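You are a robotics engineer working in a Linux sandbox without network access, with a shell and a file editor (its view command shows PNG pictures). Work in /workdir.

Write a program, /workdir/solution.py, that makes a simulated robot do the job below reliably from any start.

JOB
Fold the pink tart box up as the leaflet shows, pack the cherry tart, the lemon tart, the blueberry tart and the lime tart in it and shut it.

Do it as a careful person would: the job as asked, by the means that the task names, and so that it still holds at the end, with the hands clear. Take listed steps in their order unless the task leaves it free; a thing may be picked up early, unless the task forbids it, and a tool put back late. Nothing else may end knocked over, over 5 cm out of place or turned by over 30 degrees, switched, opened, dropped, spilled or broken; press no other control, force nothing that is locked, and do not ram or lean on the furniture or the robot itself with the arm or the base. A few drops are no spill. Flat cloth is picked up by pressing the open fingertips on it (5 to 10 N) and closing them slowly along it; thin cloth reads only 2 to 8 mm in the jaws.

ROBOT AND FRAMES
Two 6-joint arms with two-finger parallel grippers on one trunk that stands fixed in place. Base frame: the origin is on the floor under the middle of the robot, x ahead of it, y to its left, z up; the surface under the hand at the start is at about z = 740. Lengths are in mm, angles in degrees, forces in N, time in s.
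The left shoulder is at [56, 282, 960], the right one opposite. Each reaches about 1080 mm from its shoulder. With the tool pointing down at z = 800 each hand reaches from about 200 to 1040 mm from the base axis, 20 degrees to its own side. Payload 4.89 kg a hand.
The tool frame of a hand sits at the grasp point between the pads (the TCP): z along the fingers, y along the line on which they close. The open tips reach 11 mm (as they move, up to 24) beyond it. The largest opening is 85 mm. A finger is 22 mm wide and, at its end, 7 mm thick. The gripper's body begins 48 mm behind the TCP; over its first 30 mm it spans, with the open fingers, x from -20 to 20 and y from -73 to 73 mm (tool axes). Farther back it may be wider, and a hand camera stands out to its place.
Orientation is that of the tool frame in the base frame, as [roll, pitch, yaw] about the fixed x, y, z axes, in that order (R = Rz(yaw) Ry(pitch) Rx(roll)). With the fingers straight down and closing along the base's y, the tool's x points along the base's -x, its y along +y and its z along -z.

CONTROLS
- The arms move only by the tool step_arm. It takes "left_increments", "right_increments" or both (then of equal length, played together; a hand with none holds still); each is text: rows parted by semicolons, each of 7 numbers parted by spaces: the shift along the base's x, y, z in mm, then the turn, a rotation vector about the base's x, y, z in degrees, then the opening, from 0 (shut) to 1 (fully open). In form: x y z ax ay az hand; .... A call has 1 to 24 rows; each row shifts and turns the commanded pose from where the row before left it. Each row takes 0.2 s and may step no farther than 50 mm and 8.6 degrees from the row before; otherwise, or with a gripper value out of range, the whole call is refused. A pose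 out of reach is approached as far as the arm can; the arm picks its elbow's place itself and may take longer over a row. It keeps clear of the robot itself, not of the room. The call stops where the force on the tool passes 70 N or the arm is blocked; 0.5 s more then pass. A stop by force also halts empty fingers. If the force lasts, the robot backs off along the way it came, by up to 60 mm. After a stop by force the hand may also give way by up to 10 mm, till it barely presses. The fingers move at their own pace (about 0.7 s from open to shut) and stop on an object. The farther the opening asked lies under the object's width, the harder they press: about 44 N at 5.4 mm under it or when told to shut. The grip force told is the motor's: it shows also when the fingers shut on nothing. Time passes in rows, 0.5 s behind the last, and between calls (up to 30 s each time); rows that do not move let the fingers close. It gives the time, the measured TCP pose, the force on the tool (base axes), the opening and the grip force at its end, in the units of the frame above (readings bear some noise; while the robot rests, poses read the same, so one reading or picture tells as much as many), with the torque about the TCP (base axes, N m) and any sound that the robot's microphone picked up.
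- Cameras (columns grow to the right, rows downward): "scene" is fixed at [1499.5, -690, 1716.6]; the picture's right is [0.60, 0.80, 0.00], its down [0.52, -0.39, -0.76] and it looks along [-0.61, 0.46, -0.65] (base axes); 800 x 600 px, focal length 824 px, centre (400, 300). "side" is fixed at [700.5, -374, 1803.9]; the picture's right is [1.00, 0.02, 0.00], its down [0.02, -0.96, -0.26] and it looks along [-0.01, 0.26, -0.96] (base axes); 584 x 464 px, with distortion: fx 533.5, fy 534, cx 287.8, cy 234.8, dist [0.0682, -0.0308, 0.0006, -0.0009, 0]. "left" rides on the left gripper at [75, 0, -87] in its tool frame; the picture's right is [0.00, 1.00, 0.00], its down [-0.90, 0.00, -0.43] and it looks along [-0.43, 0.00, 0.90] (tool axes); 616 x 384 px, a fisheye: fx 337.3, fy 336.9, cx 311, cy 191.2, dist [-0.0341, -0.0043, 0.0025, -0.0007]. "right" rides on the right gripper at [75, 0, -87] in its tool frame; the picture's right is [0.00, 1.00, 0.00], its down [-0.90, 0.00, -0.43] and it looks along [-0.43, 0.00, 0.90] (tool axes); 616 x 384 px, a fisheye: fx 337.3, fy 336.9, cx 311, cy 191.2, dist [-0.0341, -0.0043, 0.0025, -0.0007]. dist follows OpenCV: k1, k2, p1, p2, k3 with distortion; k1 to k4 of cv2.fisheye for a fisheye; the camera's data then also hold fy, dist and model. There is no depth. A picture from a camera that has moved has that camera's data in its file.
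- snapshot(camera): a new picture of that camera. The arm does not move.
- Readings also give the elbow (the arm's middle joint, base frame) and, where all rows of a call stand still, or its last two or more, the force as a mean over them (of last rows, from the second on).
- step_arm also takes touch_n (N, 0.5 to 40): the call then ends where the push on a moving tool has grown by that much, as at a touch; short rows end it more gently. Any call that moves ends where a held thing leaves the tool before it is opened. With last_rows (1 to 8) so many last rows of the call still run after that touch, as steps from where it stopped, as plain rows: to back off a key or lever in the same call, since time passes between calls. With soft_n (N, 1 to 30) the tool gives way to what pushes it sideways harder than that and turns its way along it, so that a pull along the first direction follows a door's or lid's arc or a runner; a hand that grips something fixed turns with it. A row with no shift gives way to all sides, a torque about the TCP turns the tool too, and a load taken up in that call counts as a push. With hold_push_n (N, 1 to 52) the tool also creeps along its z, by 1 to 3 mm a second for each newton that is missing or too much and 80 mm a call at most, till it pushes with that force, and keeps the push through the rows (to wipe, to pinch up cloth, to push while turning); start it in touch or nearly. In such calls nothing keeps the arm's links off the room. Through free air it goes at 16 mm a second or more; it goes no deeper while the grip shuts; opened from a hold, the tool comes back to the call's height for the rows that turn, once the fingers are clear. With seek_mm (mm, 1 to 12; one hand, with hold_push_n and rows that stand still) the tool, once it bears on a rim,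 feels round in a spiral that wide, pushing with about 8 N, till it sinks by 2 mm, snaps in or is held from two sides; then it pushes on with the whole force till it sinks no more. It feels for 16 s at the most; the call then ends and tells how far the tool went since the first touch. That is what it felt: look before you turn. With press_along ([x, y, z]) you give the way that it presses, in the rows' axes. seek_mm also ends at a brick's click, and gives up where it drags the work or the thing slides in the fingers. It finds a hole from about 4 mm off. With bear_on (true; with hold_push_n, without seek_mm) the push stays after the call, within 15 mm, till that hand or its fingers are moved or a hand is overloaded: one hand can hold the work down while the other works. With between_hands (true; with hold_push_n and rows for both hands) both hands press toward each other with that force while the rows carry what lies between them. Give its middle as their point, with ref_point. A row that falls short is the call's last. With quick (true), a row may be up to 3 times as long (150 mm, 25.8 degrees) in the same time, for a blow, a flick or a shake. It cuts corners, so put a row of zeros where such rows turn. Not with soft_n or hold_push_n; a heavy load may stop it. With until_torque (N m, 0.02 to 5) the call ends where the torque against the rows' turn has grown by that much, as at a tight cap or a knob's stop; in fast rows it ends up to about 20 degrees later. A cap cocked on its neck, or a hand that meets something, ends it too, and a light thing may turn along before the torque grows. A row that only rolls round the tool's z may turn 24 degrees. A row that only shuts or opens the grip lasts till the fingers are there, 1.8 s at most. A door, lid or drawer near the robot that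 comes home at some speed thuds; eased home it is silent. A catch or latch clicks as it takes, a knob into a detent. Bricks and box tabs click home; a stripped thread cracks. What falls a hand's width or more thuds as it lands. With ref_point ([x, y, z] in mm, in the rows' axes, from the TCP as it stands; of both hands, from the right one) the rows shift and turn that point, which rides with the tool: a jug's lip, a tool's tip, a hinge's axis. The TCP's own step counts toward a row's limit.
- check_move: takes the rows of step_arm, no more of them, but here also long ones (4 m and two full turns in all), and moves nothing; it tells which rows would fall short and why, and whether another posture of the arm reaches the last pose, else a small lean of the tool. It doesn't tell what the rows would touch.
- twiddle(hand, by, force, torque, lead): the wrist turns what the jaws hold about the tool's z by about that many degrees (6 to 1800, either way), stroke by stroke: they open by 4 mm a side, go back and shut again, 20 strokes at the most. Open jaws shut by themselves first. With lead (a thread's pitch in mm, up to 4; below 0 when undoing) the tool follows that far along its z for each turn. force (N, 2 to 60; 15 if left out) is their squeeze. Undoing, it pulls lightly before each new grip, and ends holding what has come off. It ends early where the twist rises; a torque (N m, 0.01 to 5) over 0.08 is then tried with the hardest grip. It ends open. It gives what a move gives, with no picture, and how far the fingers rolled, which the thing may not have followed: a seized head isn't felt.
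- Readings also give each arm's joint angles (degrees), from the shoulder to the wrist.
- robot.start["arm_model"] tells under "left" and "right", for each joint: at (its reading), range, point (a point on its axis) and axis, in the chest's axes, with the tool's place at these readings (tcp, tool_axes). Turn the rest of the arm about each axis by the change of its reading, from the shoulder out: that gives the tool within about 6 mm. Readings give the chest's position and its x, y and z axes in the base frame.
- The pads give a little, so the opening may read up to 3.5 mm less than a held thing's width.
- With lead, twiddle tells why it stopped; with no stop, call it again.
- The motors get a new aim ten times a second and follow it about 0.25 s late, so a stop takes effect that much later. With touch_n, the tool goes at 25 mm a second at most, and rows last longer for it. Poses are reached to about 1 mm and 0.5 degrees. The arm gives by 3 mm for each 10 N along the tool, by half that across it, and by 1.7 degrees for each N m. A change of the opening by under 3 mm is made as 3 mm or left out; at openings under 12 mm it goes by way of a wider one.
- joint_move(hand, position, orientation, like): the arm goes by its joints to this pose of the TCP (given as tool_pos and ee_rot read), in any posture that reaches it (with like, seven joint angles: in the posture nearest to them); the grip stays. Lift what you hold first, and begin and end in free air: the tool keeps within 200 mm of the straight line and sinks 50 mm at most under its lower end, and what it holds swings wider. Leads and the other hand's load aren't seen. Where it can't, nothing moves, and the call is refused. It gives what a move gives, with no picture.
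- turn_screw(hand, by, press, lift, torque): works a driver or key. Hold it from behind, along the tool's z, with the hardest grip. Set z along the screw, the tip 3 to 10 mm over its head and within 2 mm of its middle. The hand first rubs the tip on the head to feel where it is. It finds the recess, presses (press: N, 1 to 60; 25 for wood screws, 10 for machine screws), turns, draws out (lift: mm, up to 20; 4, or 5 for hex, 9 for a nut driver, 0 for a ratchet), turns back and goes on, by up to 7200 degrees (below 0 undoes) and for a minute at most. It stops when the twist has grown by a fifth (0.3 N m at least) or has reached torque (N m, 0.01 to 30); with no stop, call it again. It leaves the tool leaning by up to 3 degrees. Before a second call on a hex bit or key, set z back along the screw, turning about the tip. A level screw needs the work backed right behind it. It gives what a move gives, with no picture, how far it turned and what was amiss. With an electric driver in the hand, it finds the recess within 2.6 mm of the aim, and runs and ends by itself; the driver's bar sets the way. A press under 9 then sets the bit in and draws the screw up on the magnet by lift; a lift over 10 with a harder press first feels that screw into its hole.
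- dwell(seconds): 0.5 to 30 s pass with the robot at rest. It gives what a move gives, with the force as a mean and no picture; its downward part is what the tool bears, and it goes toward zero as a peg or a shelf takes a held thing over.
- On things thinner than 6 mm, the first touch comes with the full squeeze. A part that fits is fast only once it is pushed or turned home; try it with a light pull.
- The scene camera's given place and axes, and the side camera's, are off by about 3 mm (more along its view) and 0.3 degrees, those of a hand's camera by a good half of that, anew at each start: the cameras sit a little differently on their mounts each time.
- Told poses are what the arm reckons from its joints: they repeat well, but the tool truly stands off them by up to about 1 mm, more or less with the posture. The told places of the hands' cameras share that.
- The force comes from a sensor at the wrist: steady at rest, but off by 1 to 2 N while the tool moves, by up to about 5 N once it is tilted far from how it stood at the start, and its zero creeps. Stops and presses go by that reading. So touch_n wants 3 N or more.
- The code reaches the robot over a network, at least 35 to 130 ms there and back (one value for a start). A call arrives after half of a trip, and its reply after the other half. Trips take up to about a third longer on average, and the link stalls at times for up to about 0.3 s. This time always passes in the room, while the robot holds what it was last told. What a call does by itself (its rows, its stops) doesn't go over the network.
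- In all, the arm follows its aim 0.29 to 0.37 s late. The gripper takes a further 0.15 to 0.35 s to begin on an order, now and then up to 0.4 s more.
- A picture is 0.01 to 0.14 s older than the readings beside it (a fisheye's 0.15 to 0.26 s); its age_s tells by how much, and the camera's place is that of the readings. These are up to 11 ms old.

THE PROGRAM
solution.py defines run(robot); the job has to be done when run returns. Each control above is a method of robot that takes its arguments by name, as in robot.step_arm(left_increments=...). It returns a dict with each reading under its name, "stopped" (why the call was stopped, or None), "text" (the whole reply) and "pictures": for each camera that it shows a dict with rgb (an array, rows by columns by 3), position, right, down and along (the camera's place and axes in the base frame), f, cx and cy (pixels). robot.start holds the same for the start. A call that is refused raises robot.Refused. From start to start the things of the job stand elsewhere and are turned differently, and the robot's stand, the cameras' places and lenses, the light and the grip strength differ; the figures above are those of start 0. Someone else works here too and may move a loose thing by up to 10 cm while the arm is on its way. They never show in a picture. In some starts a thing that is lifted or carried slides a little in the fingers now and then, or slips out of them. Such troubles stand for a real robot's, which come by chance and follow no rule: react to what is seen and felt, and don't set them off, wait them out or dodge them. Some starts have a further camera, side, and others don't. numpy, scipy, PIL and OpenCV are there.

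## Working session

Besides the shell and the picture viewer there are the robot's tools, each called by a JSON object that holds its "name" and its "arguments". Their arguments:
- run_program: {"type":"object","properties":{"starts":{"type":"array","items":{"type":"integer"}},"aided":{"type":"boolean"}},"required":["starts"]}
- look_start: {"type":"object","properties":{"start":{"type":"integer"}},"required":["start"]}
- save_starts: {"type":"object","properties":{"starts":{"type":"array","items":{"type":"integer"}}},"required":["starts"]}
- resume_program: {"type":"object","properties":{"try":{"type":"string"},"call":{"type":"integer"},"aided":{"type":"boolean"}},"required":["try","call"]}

Start 0 reads:
t: 0.0
left_tool_pos: [545.3, 272.1, 1028.7]
left_ee_rot: [180.0, 0.0, -180.0]
left_contact_force: [0.0, 0.0, 0.0]
left_moment: [0.0, 0.0, 0.0]
left_gripper_width: 85.2
left_finger_force: 0.1
left_joint angles: [1.6, 1.9, 0.0, 105.0, 106.9, 90.0, 1.6]
left_elbow: [73.8, 413.0, 1385.1]
right_tool_pos: [509.6, -233.8, 1074.3]
right_ee_rot: [180.0, 0.0, -180.0]
right_contact_force: [0.0, 0.0, 0.0]
right_moment: [0.0, 0.0, 0.0]
right_gripper_width: 85.2
right_finger_force: 0.1
right_joint angles: [6.5, -2.5, 0.0, 102.5, 100.1, 90.0, 6.5]
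right_elbow: [41.0, -415.1, 1385.0]
chest position: [-0.0, 0.2, 960.0]
chest axes: [[1.0, -0.0002, 0.0], [0.0002, 1.0, 0.0], [0.0, 0.0, 1.0]]
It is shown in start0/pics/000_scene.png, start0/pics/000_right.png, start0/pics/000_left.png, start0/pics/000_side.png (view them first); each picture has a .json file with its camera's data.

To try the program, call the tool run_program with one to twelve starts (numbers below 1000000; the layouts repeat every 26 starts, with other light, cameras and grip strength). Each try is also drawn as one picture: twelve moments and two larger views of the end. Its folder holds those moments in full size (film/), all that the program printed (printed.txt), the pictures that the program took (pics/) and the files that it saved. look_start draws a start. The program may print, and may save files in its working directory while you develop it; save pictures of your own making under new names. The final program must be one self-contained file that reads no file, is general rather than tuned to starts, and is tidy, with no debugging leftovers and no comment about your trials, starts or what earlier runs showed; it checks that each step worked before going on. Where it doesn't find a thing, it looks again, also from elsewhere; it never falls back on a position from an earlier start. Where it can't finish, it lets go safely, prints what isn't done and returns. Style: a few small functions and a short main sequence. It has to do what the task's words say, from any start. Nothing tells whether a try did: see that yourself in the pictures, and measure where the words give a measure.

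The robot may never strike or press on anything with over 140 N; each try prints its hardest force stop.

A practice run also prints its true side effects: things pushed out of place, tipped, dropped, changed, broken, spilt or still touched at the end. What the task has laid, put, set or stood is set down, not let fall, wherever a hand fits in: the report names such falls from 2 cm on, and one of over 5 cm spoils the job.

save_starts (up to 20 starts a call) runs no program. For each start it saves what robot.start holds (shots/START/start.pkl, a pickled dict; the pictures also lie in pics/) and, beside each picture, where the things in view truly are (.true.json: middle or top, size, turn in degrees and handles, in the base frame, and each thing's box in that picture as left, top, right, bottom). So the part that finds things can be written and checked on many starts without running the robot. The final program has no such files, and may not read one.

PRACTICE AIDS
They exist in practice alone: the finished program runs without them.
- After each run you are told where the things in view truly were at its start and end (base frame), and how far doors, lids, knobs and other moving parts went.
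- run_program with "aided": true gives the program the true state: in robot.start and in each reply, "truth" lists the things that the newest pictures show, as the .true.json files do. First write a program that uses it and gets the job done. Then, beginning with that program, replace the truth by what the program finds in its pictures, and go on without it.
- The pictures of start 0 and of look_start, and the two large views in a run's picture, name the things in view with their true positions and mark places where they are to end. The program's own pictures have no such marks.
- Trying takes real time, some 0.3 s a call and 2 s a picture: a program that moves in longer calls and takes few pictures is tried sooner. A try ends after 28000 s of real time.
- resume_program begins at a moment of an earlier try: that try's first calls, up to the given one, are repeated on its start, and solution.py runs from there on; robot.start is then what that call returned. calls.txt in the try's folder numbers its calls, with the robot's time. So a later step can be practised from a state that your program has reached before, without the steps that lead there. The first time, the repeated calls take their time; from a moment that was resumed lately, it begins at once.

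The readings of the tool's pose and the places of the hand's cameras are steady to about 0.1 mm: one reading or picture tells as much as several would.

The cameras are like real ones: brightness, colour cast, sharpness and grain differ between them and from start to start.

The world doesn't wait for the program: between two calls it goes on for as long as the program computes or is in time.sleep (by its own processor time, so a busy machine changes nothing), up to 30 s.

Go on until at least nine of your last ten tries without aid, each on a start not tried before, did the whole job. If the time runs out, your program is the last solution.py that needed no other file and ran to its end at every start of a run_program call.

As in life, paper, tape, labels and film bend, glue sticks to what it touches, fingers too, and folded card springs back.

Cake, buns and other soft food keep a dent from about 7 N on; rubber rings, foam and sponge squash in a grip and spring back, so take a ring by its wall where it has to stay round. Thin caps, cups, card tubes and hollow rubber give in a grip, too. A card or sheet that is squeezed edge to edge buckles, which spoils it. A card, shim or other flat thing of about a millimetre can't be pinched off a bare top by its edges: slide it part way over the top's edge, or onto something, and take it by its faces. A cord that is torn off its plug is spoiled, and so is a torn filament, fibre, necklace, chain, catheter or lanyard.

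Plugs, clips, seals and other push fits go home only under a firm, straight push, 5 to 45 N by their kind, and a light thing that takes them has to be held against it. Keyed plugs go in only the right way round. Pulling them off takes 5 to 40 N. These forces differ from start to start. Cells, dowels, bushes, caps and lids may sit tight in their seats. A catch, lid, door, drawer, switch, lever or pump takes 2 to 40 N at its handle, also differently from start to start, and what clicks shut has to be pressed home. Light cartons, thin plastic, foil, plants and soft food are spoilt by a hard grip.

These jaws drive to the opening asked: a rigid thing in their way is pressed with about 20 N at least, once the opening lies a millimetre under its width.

```bash
cd /workdir; ls -laR . | head -50; cat start0/pics/*.json; nproc; python3 -V
```

```text
.:
total 16
drwxr-xr-x  4 agent agent 4096 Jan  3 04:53 .
drwxr-xr-x 22 root  root  4096 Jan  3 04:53 ..
drwxr-xr-x  2 agent agent 4096 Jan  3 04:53 pics
drwxr-xr-x  3 agent agent 4096 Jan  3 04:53 start0

./pics:
total 8
drwxr-xr-x 2 agent agent 4096 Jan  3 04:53 .
drwxr-xr-x 4 agent agent 4096 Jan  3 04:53 ..

./start0:
total 12
drwxr-xr-x 3 agent agent 4096 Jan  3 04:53 .
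drwxr-xr-x 4 agent agent 4096 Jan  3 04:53 ..
drwxr-xr-x 2 agent agent 4096 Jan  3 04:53 pics

./start0/pics:
total 1900
drwxr-xr-x 2 agent agent   4096 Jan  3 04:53 .
drwxr-xr-x 3 agent agent   4096 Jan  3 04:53 ..
-rw-r--r-- 1 agent agent    269 Jan  1  1970 000_left.json
-rw-r--r-- 1 agent agent 405820 Jan  1  1970 000_left.png
-rw-r--r-- 1 agent agent    271 Jan  1  1970 000_right.json
-rw-r--r-- 1 agent agent 333222 Jan  1  1970 000_right.png
-rw-r--r-- 1 agent agent    195 Jan  1  1970 000_scene.json
-rw-r--r-- 1 agent agent 803100 Jan  1  1970 000_scene.png
-rw-r--r-- 1 agent agent    275 Jan  1  1970 000_side.json
-rw-r--r-- 1 agent agent 366468 Jan  1  1970 000_side.png
{"position": [470.5, 271.9, 1115.9], "right": [0.0001, 1.0, 0.0005], "down": [0.9033, -0.0002, 0.429], "along": [0.429, 0.0004, -0.9033], "f": 337.3, "cx": 311.0, "cy": 191.2, "fy": 336.9, "dist": [-0.0341, -0.0043, 0.0025, -0.0007], "model": "fisheye", "age_s": 0.223}{"position": [436.4, -233.0, 1161.8], "right": [-0.0004, 1.0, 0.0011], "down": [0.903, -0.0002, 0.4296], "along": [0.4296, 0.0011, -0.903], "f": 337.3, "cx": 311.0, "cy": 191.2, "fy": 336.9, "dist": [-0.0341, -0.0043, 0.0025, -0.0007], "model": "fisheye", "age_s": 0.225}{"position": [1499.5, -690.0, 1716.6], "right": [0.5968, 0.8024, 0.0], "down": [0.5178, -0.3851, -0.764], "along": [-0.613, 0.4559, -0.6453], "f": 824.2, "cx": 400.0, "cy": 300.0, "age_s": 0.037}{"position": [700.5, -374.0, 1803.9], "right": [0.9998, 0.0217, 0.0], "down": [0.0209, -0.9646, -0.2629], "along": [-0.0057, 0.2628, -0.9648], "f": 533.5, "cx": 287.8, "cy": 234.8, "fy": 534.0, "dist": [0.0682, -0.0308, 0.0006, -0.0009, 0], "model": "radial", "age_s": 0.023}2
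Python 3.13.15
```

View /workdir/start0/pics/000_scene.png

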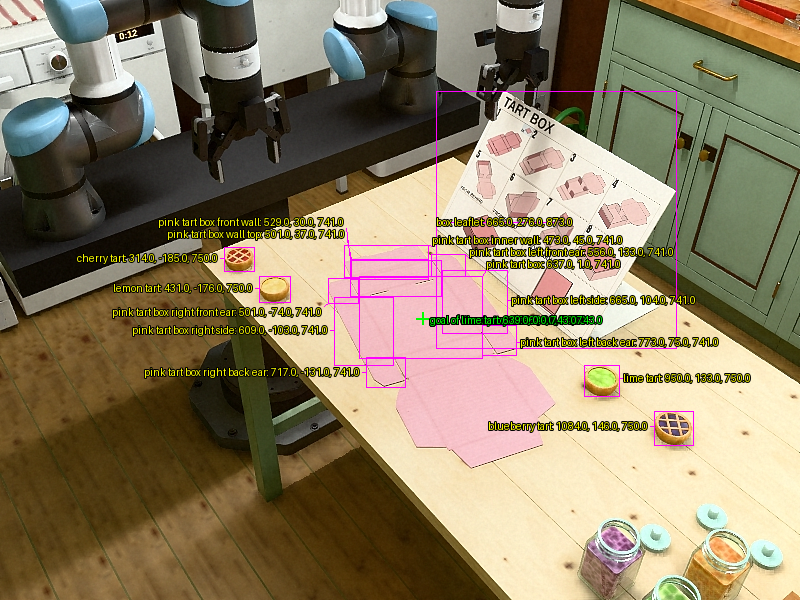

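View /workdir/start0/pics/000_right.png

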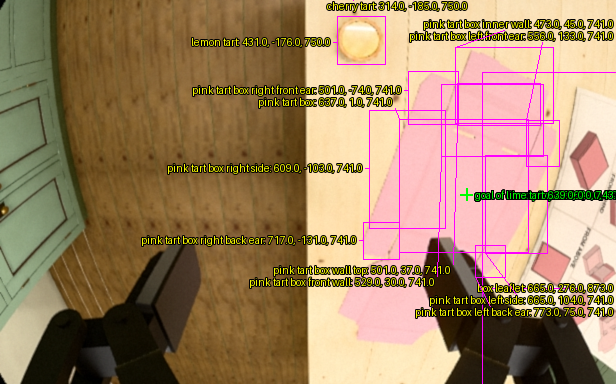

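View /workdir/start0/pics/000_left.png

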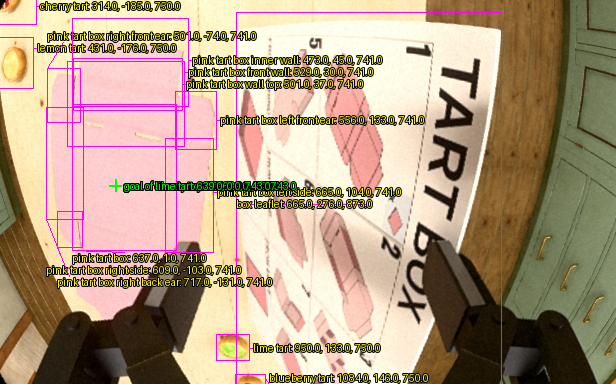

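View /workdir/start0/pics/000_side.png

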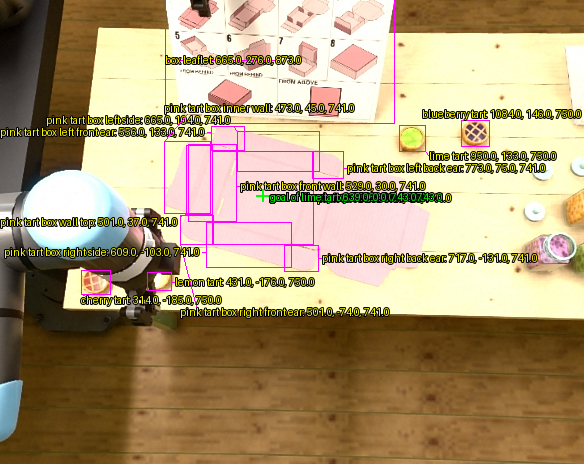

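{"name": "save_starts", "arguments": {"starts": [0,1,2,3,4,5,6,7,8,9,10,11,12]}}

```text
shots/0: start.pkl, pics/000_scene.true.json, pics/000_right.true.json, pics/000_left.true.json, pics/000_side.true.json
shots/1: start.pkl, pics/000_scene.true.json, pics/000_right.true.json, pics/000_left.true.json, pics/000_side.true.json
shots/2: start.pkl, pics/000_scene.true.json, pics/000_right.true.json, pics/000_left.true.json, pics/000_side.true.json
shots/3: start.pkl, pics/000_scene.true.json, pics/000_right.true.json, pics/000_left.true.json, pics/000_side.true.json
shots/4: start.pkl, pics/000_scene.true.json, pics/000_right.true.json, pics/000_left.true.json, pics/000_side.true.json
shots/5: start.pkl, pics/000_scene.true.json, pics/000_right.true.json, pics/000_left.true.json, pics/000_side.true.json
shots/6: start.pkl, pics/000_scene.true.json, pics/000_right.true.json, pics/000_left.true.json, pics/000_side.true.json
shots/7: start.pkl, pics/000_scene.true.json, pics/000_right.true.json, pics/000_left.true.json, pics/000_side.true.json
shots/8: start.pkl, pics/000_scene.true.json, pics/000_right.true.json, pics/000_left.true.json, pics/000_side.true.json
shots/9: start.pkl, pics/000_scene.true.json, pics/000_right.true.json, pics/000_left.true.json, pics/000_side.true.json
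shots/10: start.pkl, pics/000_scene.true.json, pics/000_right.true.json, pics/000_left.true.json, pics/000_side.true.json
shots/11: start.pkl, pics/000_scene.true.json, pics/000_right.true.json, pics/000_left.true.json, pics/000_side.true.json
shots/12: start.pkl, pics/000_scene.true.json, pics/000_right.true.json, pics/000_left.true.json, pics/000_side.true.json
```

```bash
cd /workdir; cat shots/0/pics/000_scene.true.json; echo; ls -R shots/0; python3 -c "
import pickle
d=pickle.load(open('shots/0/start.pkl','rb'))
for k,v in d.items():
    if k!='pictures': print(k,v)
    else:
        for c,p in v.items(): print(c,{a:(b if a!='rgb' else b.shape) for a,b in p.items()})
"
```

```text
{"time_s": 0.0, "things": [{"name": "pink tart box", "centre": [637.0, 1.0, 741.0], "size": [163.0, 173.0, 3.0], "yaw": -105.0, "tilt": 0, "foot_top_z": [740.0, 743.0], "box": [359, 276, 482, 358]}, {"name": "cherry tart", "centre": [314.0, -185.0, 750.0], "size": [55.0, 55.0, 21.0], "yaw": 106.0, "tilt": 0, "foot_top_z": [740.0, 761.0], "box": [224, 247, 254, 271]}, {"name": "pink tart box inside", "top": [639.0, 0.0, 743.0], "size": [136.0, 136.0], "yaw": -105.0}, {"name": "lemon tart", "centre": [431.0, -176.0, 750.0], "size": [55.0, 55.0, 21.0], "yaw": -176.0, "tilt": 0, "foot_top_z": [740.0, 761.0], "box": [259, 276, 290, 302]}, {"name": "blueberry tart", "centre": [1084.0, 146.0, 750.0], "size": [55.0, 55.0, 21.0], "yaw": -41.0, "tilt": 0, "foot_top_z": [740.0, 761.0], "box": [654, 411, 693, 445]}, {"name": "lime tart", "centre": [950.0, 133.0, 750.0], "size": [55.0, 55.0, 21.0], "yaw": 46.0, "tilt": 0, "foot_top_z": [740.0, 761.0], "box": [584, 365, 619, 396]}, {"name": "box leaflet", "centre": [665.0, 276.0, 873.0], "size": [420.0, 193.0, 265.0], "yaw": -2.0, "tilt": 0, "foot_top_z":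 [740.0, 1005.0], "box": [436, 91, 676, 348]}, {"name": "pink tart box left front ear", "centre": [556.0, 133.0, 741.0], "handles": [[531.0, 129.0, 741.0]], "moves": "turns", "axis": [0.26, 0.97, 0.0], "pivot": [584.0, 126.0, 741.0], "now": -0.0, "shut_open": [90.0, 0.0], "box": [431, 254, 465, 276]}, {"name": "pink tart box left side", "centre": [665.0, 104.0, 741.0], "moves": "turns", "axis": [0.97, -0.26, 0.0], "pivot": [658.0, 79.0, 741.0], "now": -0.0, "shut_open": [90.0, 0.0], "box": [442, 270, 507, 333]}, {"name": "pink tart box right front ear", "centre": [501.0, -74.0, 741.0], "handles": [[480.0, -64.0, 741.0]], "moves": "turns", "axis": [0.26, 0.97, 0.0], "pivot": [529.0, -82.0, 741.0], "now": -0.0, "shut_open": [90.0, 0.0], "box": [328, 278, 358, 303]}, {"name": "pink tart box right side", "centre": [609.0, -103.0, 741.0], "moves": "turns", "axis": [-0.97, 0.26, 0.0], "pivot": [616.0, -78.0, 741.0], "now": -0.0, "shut_open": [90.0, 0.0], "box": [334, 297, 393, 365]}, {"name": "pink tart box inner wall", "centre": [473.0, 45.0, 741.0], "handles": [[457.0, 49.0, 741.0]], "moves": "turns", "axis": [0.26, 0.97, 0.0], "pivot": [498.0, 38.0, 741.0], "now": -0.0, "shut_open": [90.0, 0.0], "box": [344, 245, 428, 277]}, {"name": "pink tart box wall top", "centre": [501.0, 37.0, 741.0], "moves": "turns", "axis": [0.26, 0.97, 0.0], "pivot": [504.0, 36.0, 741.0], "now": -0.0, "shut_open": [90.0, 0.0], "box": [351, 259, 428, 279]}, {"name": "pink tart box front wall", "centre": [529.0, 30.0, 741.0], "moves": "turns", "axis": [0.26, 0.97, 0.0], "pivot": [553.0, 23.0, 741.0], "now": -0.0, "shut_open": [90.0, 0.0], "box": [350, 260, 441, 296]}, {"name": "pink tart box right back ear", "centre": [717.0, -131.0, 741.0], "handles": [[740.0, -133.0, 741.0]], "moves": "turns", "axis":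 [-0.26, -0.97, 0.0], "pivot": [690.0, -125.0, 741.0], "now": 0.0, "shut_open": [90.0, 0.0], "box": [366, 357, 405, 387]}, {"name": "pink tart box left back ear", "centre": [773.0, 75.0, 741.0], "handles": [[791.0, 60.0, 741.0]], "moves": "turns", "axis": [-0.26, -0.97, 0.0], "pivot": [745.0, 83.0, 741.0], "now": 0.0, "shut_open": [90.0, 0.0], "box": [482, 325, 516, 355]}]}
shots/0:
pics
start.pkl

shots/0/pics:
000_left.json
000_left.png
000_left.true.json
000_right.json
000_right.png
000_right.true.json
000_scene.json
000_scene.png
000_scene.true.json
000_side.json
000_side.png
000_side.true.json
stopped None
text t: 0.0
left_tool_pos: [545.3, 272.1, 1028.7]
left_ee_rot: [180.0, 0.0, -180.0]
left_contact_force: [0.0, 0.0, 0.0]
left_moment: [0.0, 0.0, 0.0]
left_gripper_width: 85.2
left_finger_force: 0.1
left_joint angles: [1.6, 1.9, 0.0, 105.0, 106.9, 90.0, 1.6]
left_elbow: [73.8, 413.0, 1385.1]
right_tool_pos: [509.6, -233.8, 1074.3]
right_ee_rot: [180.0, 0.0, -180.0]
right_contact_force: [0.0, 0.0, 0.0]
right_moment: [0.0, 0.0, 0.0]
right_gripper_width: 85.2
right_finger_force: 0.1
right_joint angles: [6.5, -2.5, 0.0, 102.5, 100.1, 90.0, 6.5]
right_elbow: [41.0, -415.1, 1385.0]
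chest position: [-0.0, 0.2, 960.0]
chest axes: [[1.0, -0.0002, 0.0], [0.0002, 1.0, 0.0], [0.0, 0.0, 1.0]]
t 0.0
left_tool_pos [545.3, 272.1, 1028.7]
left_ee_rot [180.0, 0.0, -180.0]
left_contact_force [0.0, 0.0, 0.0]
left_moment [0.0, 0.0, 0.0]
left_gripper_width 85.2
left_finger_force 0.1
left_joint angles [1.6, 1.9, 0.0, 105.0, 106.9, 90.0, 1.6]
left_elbow [73.8, 413.0, 1385.1]
right_tool_pos [509.6, -233.8, 1074.3]
right_ee_rot [180.0, 0.0, -180.0]
right_contact_force [0.0, 0.0, 0.0]
right_moment [0.0, 0.0, 0.0]
right_gripper_width 85.2
right_finger_force 0.1
right_joint angles [6.5, -2.5, 0.0, 102.5, 100.1, 90.0, 6.5]
right_elbow [41.0, -415.1, 1385.0]
chest position [-0.0, 0.2, 960.0]
chest axes [[1.0, -0.0002, 0.0], [0.0002, 1.0, 0.0], [0.0, 0.0, 1.0]]
scene {'position': array([1499.5, -690. , 1716.6]), 'right': array([0.5968, 0.8024, 0.    ]), 'down': array([ 0.5178, -0.3851, -0.764 ]), 'along': array([-0.613 ,  0.4559, -0.6453]), 'f': 824.2, 'cx': 400.0, 'cy': 300.0, 'age_s': 0.037, 'rgb': (600, 800, 3)}
right {'position': array([ 436.4, -233. , 1161.8]), 'right': array([-4.0e-04,  1.0e+00,  1.1e-03]), 'down': array([ 9.030e-01, -2.000e-04,  4.296e-01]), 'along': array([ 0.4296,  0.0011, -0.903 ]), 'f': 337.3, 'cx': 311.0, 'cy': 191.2, 'fy': 336.9, 'dist': array([-0.0341, -0.0043,  0.0025, -0.0007]), 'model': 'fisheye', 'age_s': 0.225, 'rgb': (384, 616, 3)}
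left {'position': array([ 470.5,  271.9, 1115.9]), 'right': array([1.e-04, 1.e+00, 5.e-04]), 'down': array([ 9.033e-01, -2.000e-04,  4.290e-01]), 'along': array([ 4.290e-01,  4.000e-04, -9.033e-01]), 'f': 337.3, 'cx': 311.0, 'cy': 191.2, 'fy': 336.9, 'dist': array([-0.0341, -0.0043,  0.0025, -0.0007]), 'model': 'fisheye', 'age_s': 0.223, 'rgb': (384, 616, 3)}
side {'position': array([ 700.5, -374. , 1803.9]), 'right': array([0.9998, 0.0217, 0.    ]), 'down': array([ 0.0209, -0.9646, -0.2629]), 'along': array([-0.0057,  0.2628, -0.9648]), 'f': 533.5, 'cx': 287.8, 'cy': 234.8, 'fy': 534.0, 'dist': array([ 0.0682, -0.0308,  0.0006, -0.0009,  0.    ]), 'model': 'radial', 'age_s': 0.023, 'rgb': (464, 584, 3)}
arm_model {'left': {'at': [1.63, 1.9, 0.0, 105.02, 106.93, 90.0, 1.61], 'range': [[-170.0, 170.0], [-95.0, 112.0], [0.0, 0.0], [2.0, 164.0], [-66.0, 273.0], [-170.0, 170.0], [-175.0, 175.0]], 'point': [[60.0, 420.0, 0.0], [56.1, 282.1, 0.0], [56.1, 282.1, 0.0], [73.9, 412.6, 424.8], [448.7, 401.9, 310.7], [445.1, 275.0, 310.7], [545.1, 272.1, 210.7]], 'axis': [[0.0, 0.0, -1.0], [0.0284, 0.9996, 0.0], [0.0, 0.0, 0.0], [0.0284, 0.9996, 0.0], [-0.0284, -0.9996, 0.0], [0.9996, -0.0284, 0.0002], [-0.0002, 0.0, 1.0]], 'slides': [False, False, False, False, False, False, False], 'tcp': [545.1, 272.2, 68.6], 'tool_axes': [[-1.0, 0.0004, -0.0002], [0.0004, 1.0, 0.0], [0.0002, 0.0, -1.0]]}, 'right': {'at': [6.51, -2.49, 0.0, 102.53, 100.08, 89.98, 6.51], 'range': [[-170.0, 170.0], [-95.0, 112.0], [0.0, 0.0], [2.0, 164.0], [-66.0, 273.0], [-170.0, 170.0], [-175.0, 175.0]], 'point': [[60.0, -420.0, 0.0], [44.4, -282.9, 0.0], [44.4, -282.9, 0.0], [40.9, -415.1, 424.6], [424.4, -371.4, 356.3], [410.0, -245.2, 356.3], [509.4, -233.9, 256.3]], 'axis': [[0.0, 0.0, 1.0], [-0.1133, 0.9936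, 0.0], [0.0, 0.0, 0.0], [-0.1133, 0.9936, 0.0], [0.1133, -0.9936, 0.0], [-0.9936, -0.1133, -0.0007], [0.0006, 0.0004, -1.0]], 'slides': [False, False, False, False, False, False, False], 'tcp': [509.5, -233.8, 114.3], 'tool_axes': [[-1.0, 0.0001, -0.0006], [0.0001, 1.0, 0.0004], [0.0006, 0.0004, -1.0]]}}
```

{"name": "save_starts", "arguments": {"starts": [13,14,15,16,17,18,19,20,21,22,23,24,25]}}

```text
shots/13: start.pkl, pics/000_scene.true.json, pics/000_right.true.json, pics/000_left.true.json, pics/000_side.true.json
shots/14: start.pkl, pics/000_scene.true.json, pics/000_right.true.json, pics/000_left.true.json, pics/000_side.true.json
shots/15: start.pkl, pics/000_scene.true.json, pics/000_right.true.json, pics/000_left.true.json, pics/000_side.true.json
shots/16: start.pkl, pics/000_scene.true.json, pics/000_right.true.json, pics/000_left.true.json, pics/000_side.true.json
shots/17: start.pkl, pics/000_scene.true.json, pics/000_right.true.json, pics/000_left.true.json, pics/000_side.true.json
shots/18: start.pkl, pics/000_scene.true.json, pics/000_right.true.json, pics/000_left.true.json, pics/000_side.true.json
shots/19: start.pkl, pics/000_scene.true.json, pics/000_right.true.json, pics/000_left.true.json, pics/000_side.true.json
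shots/20: start.pkl, pics/000_scene.true.json, pics/000_right.true.json, pics/000_left.true.json, pics/000_side.true.json
shots/21: start.pkl, pics/000_scene.true.json, pics/000_right.true.json, pics/000_left.true.json, pics/000_side.true.json
shots/22: start.pkl, pics/000_scene.true.json, pics/000_right.true.json, pics/000_left.true.json, pics/000_side.true.json
shots/23: start.pkl, pics/000_scene.true.json, pics/000_right.true.json, pics/000_left.true.json, pics/000_side.true.json
shots/24: start.pkl, pics/000_scene.true.json, pics/000_right.true.json, pics/000_left.true.json, pics/000_side.true.json
shots/25: start.pkl, pics/000_scene.true.json, pics/000_right.true.json, pics/000_left.true.json, pics/000_side.true.json
```

```bash
cd /workdir; cat > summ.py <<'E'
import json,glob,pickle,os
import numpy as np
for s in range(26):
    th={}
    for f in glob.glob(f'shots/{s}/pics/*.true.json'):
        for t in json.load(open(f))['things']: th[t['name']]=t
    d=pickle.load(open(f'shots/{s}/start.pkl','rb'))
    b=th['pink tart box']
    print(s,list(d['pictures']),b['centre'],b['size'],b['yaw'],'leaf',th['box leaflet']['centre'],th['box leaflet']['yaw'],th['box leaflet']['size'], 'chest',d['chest position'])
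    print('    ',[(n[:3],th[n]['centre'][:2],th[n]['size'][0]) for n in th if n.endswith('tart')],[n for n in th if not n.endswith('tart') and not n.startswith('pink') and n!='box leaflet'], d['pictures']['scene']['position'], d['left_tool_pos'],d['right_tool_pos'])
E
python3 summ.py
python3 -c "
from PIL import Image
import pickle
for k in range(3):
    W=Image.new('RGB',(1800,1350))
    for i in range(9):
        s=k*9+i
        if s>25: break
        d=pickle.load(open(f'shots/{s}/start.pkl','rb'))
        W.paste(Image.fromarray(d['pictures']['scene']['rgb']).resize((600,450)),((i%3)*600,(i//3)*450))
    W.save(f'pics/m{k}.png')
"
```

```text
0 ['scene', 'right', 'left', 'side'] [637.0, 1.0, 741.0] [163.0, 173.0, 3.0] -105.0 leaf [665.0, 276.0, 873.0] -2.0 [420.0, 193.0, 265.0] chest [-0.0, 0.2, 960.0]
     [('che', [314.0, -185.0], 55.0), ('lem', [431.0, -176.0], 55.0), ('blu', [1084.0, 146.0], 55.0), ('lim', [950.0, 133.0], 55.0)] [] [1499.5 -690.  1716.6] [545.3, 272.1, 1028.7] [509.6, -233.8, 1074.3]
1 ['scene', 'right', 'left', 'side'] [567.0, -3.0, 741.0] [163.0, 173.0, 3.0] -97.0 leaf [695.0, 262.0, 873.0] -4.0 [420.0, 193.0, 265.0] chest [0.0, -0.1, 960.1]
     [('che', [314.0, 158.0], 55.0), ('lem', [271.0, -53.0], 55.0), ('blu', [968.0, 156.0], 55.0), ('lim', [1049.0, -115.0], 55.0)] [] [1315.1 -313.5 1540.7] [503.2, 247.4, 987.1] [518.2, -215.2, 1071.2]
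2 ['scene', 'right', 'left', 'side'] [592.0, 70.0, 741.0] [163.0, 173.0, 3.0] -107.0 leaf [717.0, 309.0, 873.0] -5.0 [420.0, 193.0, 265.0] chest [-0.0, -0.1, 960.0]
     [('che', [319.0, -51.0], 55.0), ('lem', [338.0, 148.0], 55.0), ('blu', [1049.0, 67.0], 55.0), ('lim', [955.0, -98.0], 55.0)] [] [1153.4 -540.2 1536.9] [504.9, 244.1, 998.6] [536.5, -164.0, 1036.8]
3 ['scene', 'right', 'left', 'side'] [662.0, -115.0, 741.0] [163.0, 173.0, 3.0] -90.0 leaf [693.0, 159.0, 873.0] 7.0 [420.0, 193.0, 265.0] chest [-0.0, 0.0, 960.0]
     [('che', [282.0, -240.0], 55.0), ('lem', [390.0, 33.0], 55.0), ('blu', [1029.0, -3.0], 55.0), ('lim', [858.0, -297.0], 55.0)] [] [1381.7 -784.9 1791.7] [460.3, 110.7, 978.1] [689.1, -385.8, 982.2]
4 ['scene', 'right', 'left', 'side'] [664.0, -200.0, 741.0] [163.0, 173.0, 3.0] -151.0 leaf [927.0, -12.0, 873.0] -52.0 [420.0, 193.0, 265.0] chest [-0.1, -0.1, 960.0]
     [('che', [475.0, -4.0], 55.0), ('lem', [608.0, 134.0], 55.0), ('blu', [907.0, -572.0], 55.0), ('lim', [1055.0, -454.0], 55.0)] [] [ 787.9 -903.5 1600.9] [644.9, 46.1, 993.5] [562.5, -382.8, 1046.4]
5 ['scene', 'right', 'left', 'side'] [701.0, 146.0, 741.0] [163.0, 173.0, 3.0] -68.0 leaf [605.0, 405.0, 873.0] 2.0 [420.0, 193.0, 265.0] chest [-0.1, 0.0, 960.0]
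     [('che', [384.0, 10.0], 55.0), ('lem', [301.0, 205.0], 55.0), ('blu', [994.0, -18.0], 55.0), ('lim', [1085.0, 153.0], 55.0)] [] [  29.  -131.3 1555.9] [601.1, 327.2, 1037.5] [565.4, -194.9, 998.2]
6 ['scene', 'right', 'left', 'side'] [586.0, -33.0, 741.0] [163.0, 173.0, 3.0] -117.0 leaf [771.0, 243.0, 873.0] 2.0 [420.0, 193.0, 265.0] chest [-0.1, 0.0, 960.0]
     [('che', [281.0, -49.0], 55.0), ('lem', [292.0, 71.0], 55.0), ('blu', [1065.0, -126.0], 55.0), ('lim', [859.0, 52.0], 55.0)] [] [1372.5 -326.5 1461.1] [537.9, 155.2, 1033.5] [610.9, -228.7, 978.8]
7 ['scene', 'right', 'left', 'side'] [533.0, -99.0, 741.0] [163.0, 173.0, 3.0] -114.0 leaf [731.0, 272.0, 873.0] -3.0 [420.0, 193.0, 265.0] chest [0.0, 0.0, 959.9]
     [('che', [297.0, -127.0], 55.0), ('lem', [257.0, 47.0], 55.0), ('blu', [951.0, 54.0], 55.0), ('lim', [956.0, -110.0], 55.0)] [] [1119.9 -396.8 1587.5] [602.5, 246.8, 1003.7] [723.6, -311.3, 994.2]
8 ['scene', 'right', 'left', 'side'] [625.0, 3.0, 741.0] [163.0, 173.0, 3.0] -84.0 leaf [598.0, 262.0, 873.0] -3.0 [420.0, 193.0, 265.0] chest [-0.2, -0.0, 960.1]
     [('che', [357.0, -78.0], 55.0), ('lem', [302.0, 70.0], 55.0), ('blu', [930.0, -156.0], 55.0), ('lim', [1037.0, -68.0], 55.0)] [] [1346.3 -500.5 1366.6] [538.1, 155.6, 1071.8] [513.7, -311.1, 1074.7]
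9 ['scene', 'right', 'left', 'side'] [734.0, -64.0, 741.0] [163.0, 173.0, 3.0] 80.0 leaf [603.0, 204.0, 873.0] -8.0 [420.0, 193.0, 265.0] chest [-0.2, 0.0, 960.0]
     [('che', [329.0, -234.0], 55.0), ('lem', [322.0, -42.0], 55.0), ('blu', [988.0, -97.0], 55.0), ('lim', [962.0, 112.0], 55.0)] [] [1434.4 -709.9 1800.1] [519.2, 211.1, 1013.7] [546.1, -341.9, 1014.7]
10 ['scene', 'right', 'left', 'side'] [571.0, -4.0, 741.0] [163.0, 173.0, 3.0] -95.0 leaf [695.0, 244.0, 873.0] 2.0 [420.0, 193.0, 265.0] chest [-0.1, 0.1, 959.9]
     [('che', [335.0, -106.0], 55.0), ('lem', [403.0, 190.0], 55.0), ('blu', [987.0, -104.0], 55.0), ('lim', [931.0, 94.0], 55.0)] [] [1278.5 -521.6 1904.3] [572.5, 305.0, 1044.8] [645.8, -314.7, 973.8]
11 ['scene', 'right', 'left', 'side'] [572.0, -110.0, 741.0] [163.0, 173.0, 3.0] -110.0 leaf [687.0, 200.0, 873.0] 7.0 [420.0, 193.0, 265.0] chest [-0.1, 0.0, 960.1]
     [('che', [345.0, -201.0], 55.0), ('lem', [332.0, 23.0], 55.0), ('blu', [962.0, -86.0], 55.0), ('lim', [1008.0, 73.0], 55.0)] [] [1215.1 -563.1 1491.5] [616.0, 164.1, 1038.2] [670.0, -432.8, 1068.4]
12 ['scene', 'right', 'left', 'side'] [592.0, -145.0, 741.0] [163.0, 173.0, 3.0] -92.0 leaf [547.0, 144.0, 873.0] 10.0 [420.0, 193.0, 265.0] chest [-0.0, 0.2, 960.0]
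     [('che', [254.0, -73.0], 55.0), ('lem', [301.0, -208.0], 55.0), ('blu', [1047.0, -236.0], 55.0), ('lim', [952.0, 84.0], 55.0)] [] [1359.8 -541.6 1908.6] [552.8, 93.8, 1011.6] [492.5, -346.4, 1075.2]
13 ['scene', 'right', 'left', 'side'] [590.0, -87.0, 741.0] [163.0, 173.0, 3.0] -91.0 leaf [700.0, 241.0, 873.0] -3.0 [420.0, 193.0, 265.0] chest [-0.0, -0.1, 960.0]
     [('che', [318.0, -133.0], 55.0), ('lem', [339.0, 32.0], 55.0), ('blu', [1019.0, -149.0], 55.0), ('lim', [1024.0, 45.0], 55.0)] [] [1329.1 -328.5 1457. ] [610.5, 149.0, 1009.9] [552.7, -242.5, 1063.8]
14 ['scene', 'right', 'left', 'side'] [621.0, -379.0, 741.0] [163.0, 173.0, 3.0] -119.0 leaf [797.0, -64.0, 873.0] -40.0 [420.0, 193.0, 265.0] chest [-0.0, -0.0, 960.1]
     [('che', [425.0, -181.0], 55.0), ('lem', [465.0, -91.0], 55.0), ('blu', [844.0, -709.0], 55.0), ('lim', [1046.0, -553.0], 55.0)] [] [ 772.4 -997.4 1599.5] [465.1, -92.9, 1040.4] [448.2, -483.2, 1001.3]Traceback (most recent call last):
  File "/workdir/summ.py", line 9, in <module>
    print(s,list(d['pictures']),b['centre'],b['size'],b['yaw'],'leaf',th['box leaflet']['centre'],th['box leaflet']['yaw'],th['box leaflet']['size'], 'chest',d['chest position'])
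                                                                      ~~^^^^^^^^^^^^^^^
KeyError: 'box leaflet'
```

View /workdir/pics/m0.png

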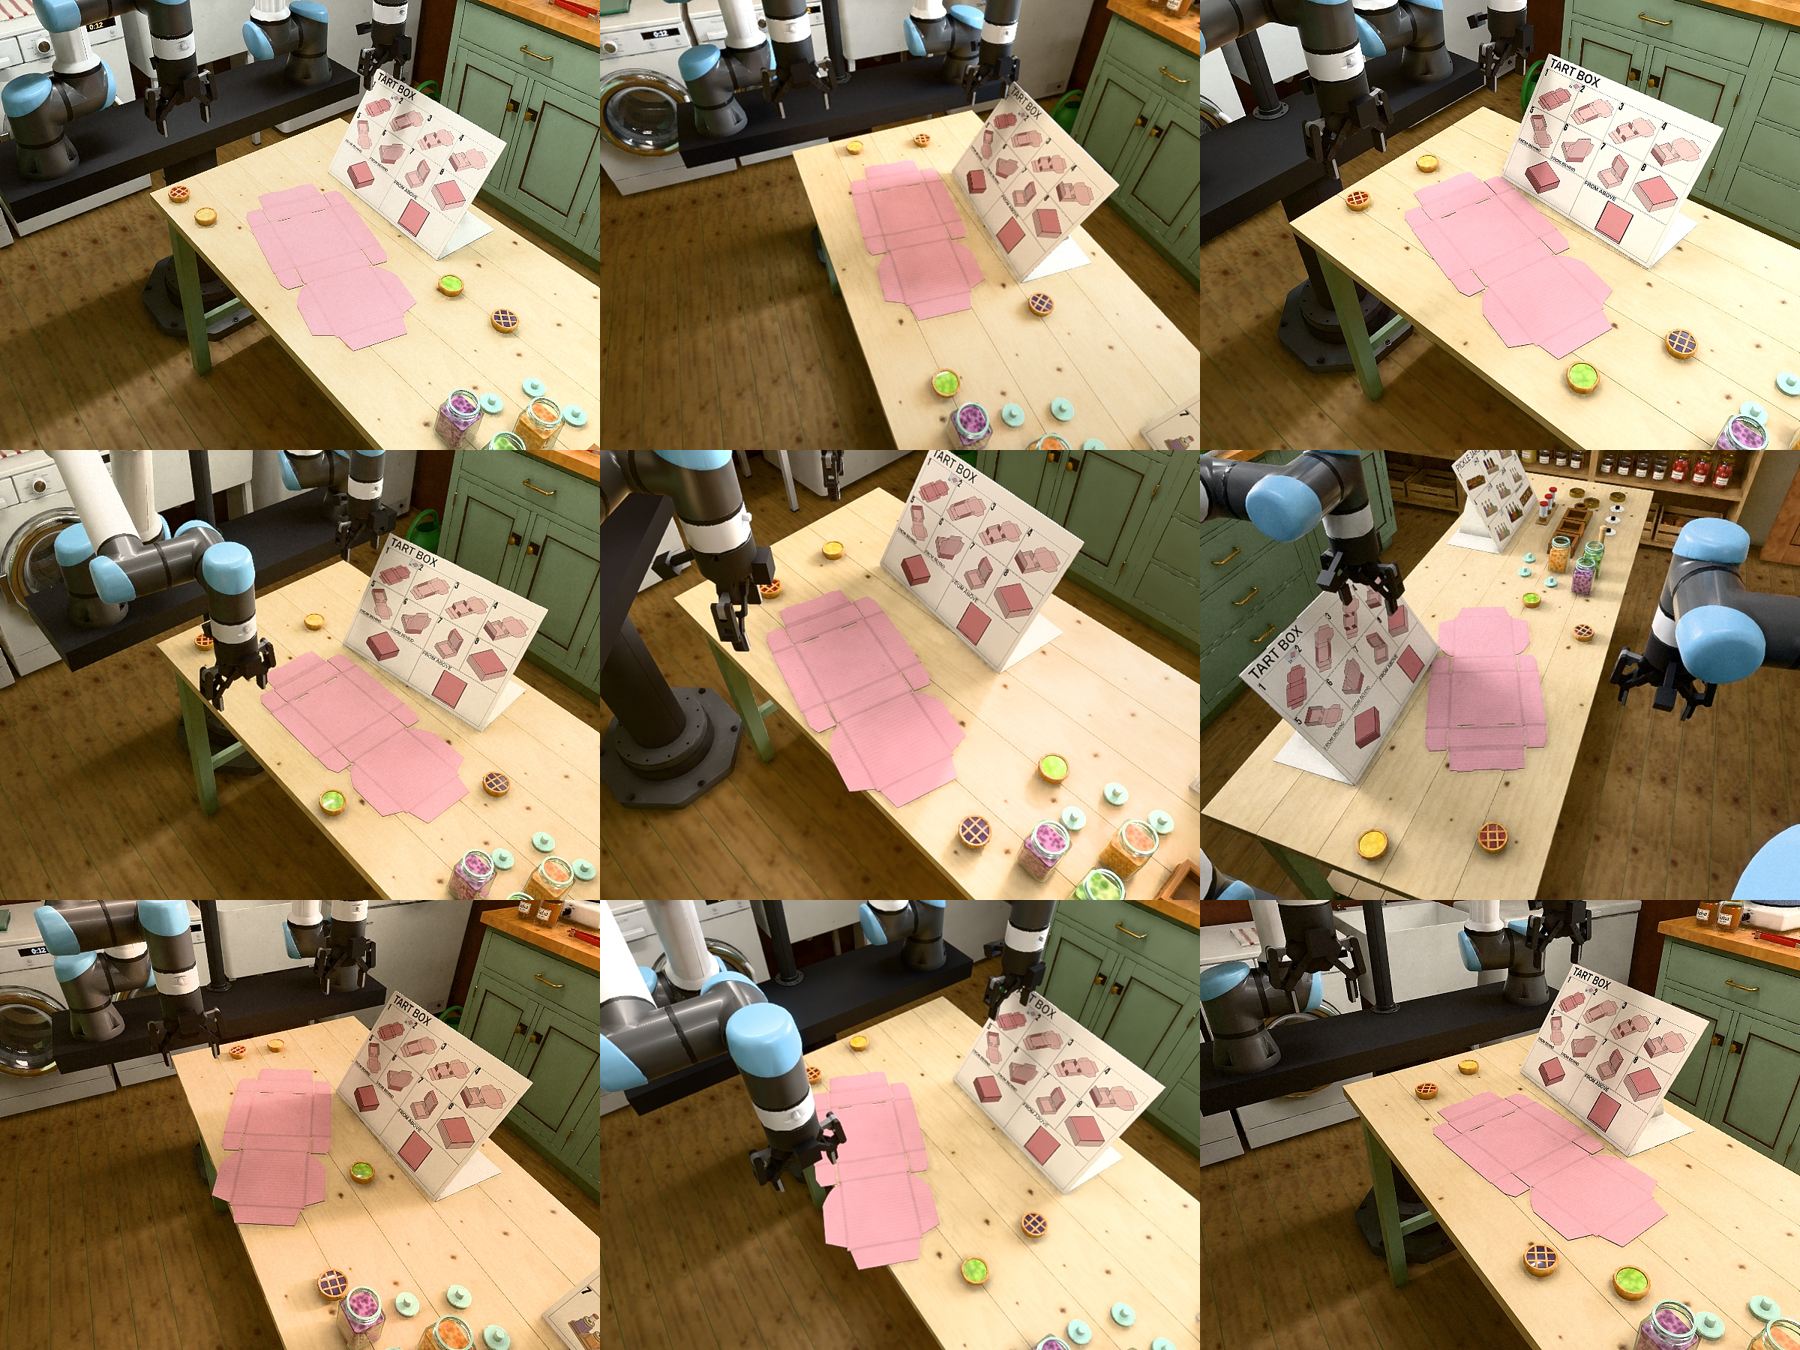

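```bash
cd /workdir; sed -i "s/    b=th\['pink tart box'\]/    b=th['pink tart box']; th.setdefault('box leaflet',dict(centre=None,yaw=None,size=None))/" summ.py; python3 summ.py | tail -22
```

```text
15 ['scene', 'right', 'left', 'side'] [680.0, -91.0, 741.0] [163.0, 173.0, 3.0] -128.0 leaf None None None chest [-0.1, -0.3, 960.2]
     [('che', [487.0, 77.0], 55.0), ('lem', [621.0, 244.0], 55.0), ('blu', [921.0, -463.0], 55.0), ('lim', [1071.0, -441.0], 55.0)] [] [ -33.1   59.1 1969.8] [561.7, 192.3, 997.5] [638.8, -466.3, 997.3]
16 ['scene', 'right', 'left', 'side'] [542.0, 23.0, 741.0] [163.0, 173.0, 3.0] -92.0 leaf [752.0, 242.0, 873.0] -5.0 [420.0, 193.0, 265.0] chest [0.1, 0.1, 959.9]
     [('che', [274.0, -183.0], 55.0), ('lem', [259.0, 40.0], 55.0), ('blu', [1059.0, -69.0], 55.0), ('lim', [948.0, -146.0], 55.0)] [] [1184.1 -546.  1574.2] [647.3, 165.4, 1018.4] [506.2, -241.3, 1053.8]
17 ['scene', 'right', 'left', 'side'] [648.0, -108.0, 741.0] [163.0, 173.0, 3.0] -113.0 leaf [704.0, 239.0, 873.0] 3.0 [420.0, 193.0, 265.0] chest [0.0, -0.0, 960.0]
     [('che', [361.0, -126.0], 55.0), ('lem', [355.0, 141.0], 55.0), ('blu', [897.0, 72.0], 55.0), ('lim', [990.0, 63.0], 55.0)] [] [1191.8 -553.2 1521.9] [587.2, 167.8, 1041.0] [515.8, -294.8, 1037.6]
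18 ['scene', 'right', 'left', 'side'] [552.0, -30.0, 741.0] [163.0, 173.0, 3.0] -122.0 leaf [659.0, 272.0, 873.0] 0.0 [420.0, 193.0, 265.0] chest [-0.1, -0.1, 960.0]
     [('che', [317.0, -94.0], 55.0), ('lem', [351.0, 139.0], 55.0), ('blu', [999.0, -181.0], 55.0), ('lim', [954.0, 142.0], 55.0)] [] [1364.6 -242.4 1432. ] [560.6, 211.2, 1039.6] [708.0, -333.0, 1000.6]
19 ['scene', 'right', 'left', 'side'] [539.0, -69.0, 741.0] [163.0, 173.0, 3.0] -104.0 leaf [664.0, 219.0, 873.0] 2.0 [420.0, 193.0, 265.0] chest [0.1, -0.2, 960.0]
     [('che', [360.0, -238.0], 55.0), ('lem', [251.0, -189.0], 55.0), ('blu', [958.0, -54.0], 55.0), ('lim', [925.0, -161.0], 55.0)] [] [1299.1 -505.  1393.4] [655.2, 165.1, 1014.2] [466.6, -377.0, 1022.6]
20 ['scene', 'right', 'left', 'side'] [600.0, -69.0, 741.0] [163.0, 173.0, 3.0] -87.0 leaf [554.0, 231.0, 873.0] -6.0 [420.0, 193.0, 265.0] chest [-0.0, 0.1, 960.1]
     [('che', [274.0, -63.0], 55.0), ('lem', [286.0, 41.0], 55.0), ('blu', [1062.0, -113.0], 55.0), ('lim', [1041.0, 41.0], 55.0)] [] [1228.8 -525.1 1525.2] [521.3, 206.2, 1002.6] [652.8, -281.5, 1002.8]
21 ['scene', 'right', 'left', 'side'] [614.0, -87.0, 741.0] [163.0, 173.0, 3.0] -96.0 leaf [691.0, 239.0, 873.0] -7.0 [420.0, 193.0, 265.0] chest [-0.0, 0.0, 960.0]
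     [('che', [359.0, -105.0], 55.0), ('lem', [407.0, 86.0], 55.0), ('blu', [878.0, 65.0], 55.0), ('lim', [1018.0, 72.0], 55.0)] [] [1358.3 -718.5 1613.7] [685.7, 328.0, 1008.3] [663.3, -280.2, 989.6]
22 ['scene', 'right', 'left', 'side'] [652.0, -120.0, 741.0] [163.0, 173.0, 3.0] 115.0 leaf [692.0, 170.0, 873.0] 2.0 [420.0, 193.0, 265.0] chest [-0.1, -0.1, 960.0]
     [('che', [264.0, -224.0], 55.0), ('lem', [366.0, 91.0], 55.0), ('blu', [929.0, -236.0], 55.0), ('lim', [1058.0, -125.0], 55.0)] [] [1297.8 -358.4 1563.7] [550.4, 106.4, 1078.0] [584.3, -371.9, 996.8]
23 ['scene', 'right', 'left', 'side'] [632.0, -36.0, 741.0] [163.0, 173.0, 3.0] -83.0 leaf [613.0, 294.0, 873.0] -4.0 [420.0, 193.0, 265.0] chest [0.0, 0.1, 960.1]
     [('che', [339.0, -24.0], 55.0), ('lem', [390.0, 102.0], 55.0), ('blu', [1038.0, -113.0], 55.0), ('lim', [1039.0, 38.0], 55.0)] [] [1438.8 -661.3 1651.6] [518.3, 212.8, 1018.1] [597.3, -280.0, 984.5]
24 ['scene', 'right', 'left', 'side'] [603.0, -8.0, 741.0] [163.0, 173.0, 3.0] -94.0 leaf [733.0, 275.0, 873.0] -1.0 [420.0, 193.0, 265.0] chest [-0.0, 0.0, 960.0]
     [('che', [382.0, -125.0], 55.0), ('lem', [298.0, 87.0], 55.0), ('blu', [996.0, -191.0], 55.0), ('lim', [1028.0, -11.0], 55.0)] [] [1229.6 -241.7 1596.1] [551.7, 227.8, 1043.6] [590.4, -296.2, 1032.3]
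25 ['scene', 'right', 'left', 'side'] [629.0, -74.0, 741.0] [163.0, 173.0, 3.0] -90.0 leaf [726.0, 170.0, 873.0] -2.0 [420.0, 193.0, 265.0] chest [-0.1, -0.1, 960.0]
     [('che', [255.0, -212.0], 55.0), ('lem', [335.0, -135.0], 55.0), ('blu', [1014.0, -170.0], 55.0), ('lim', [1034.0, 74.0], 55.0)] [] [1416.8 -415.9 1435.2] [587.4, 174.4, 1023.4] [670.4, -433.0, 997.4]
```

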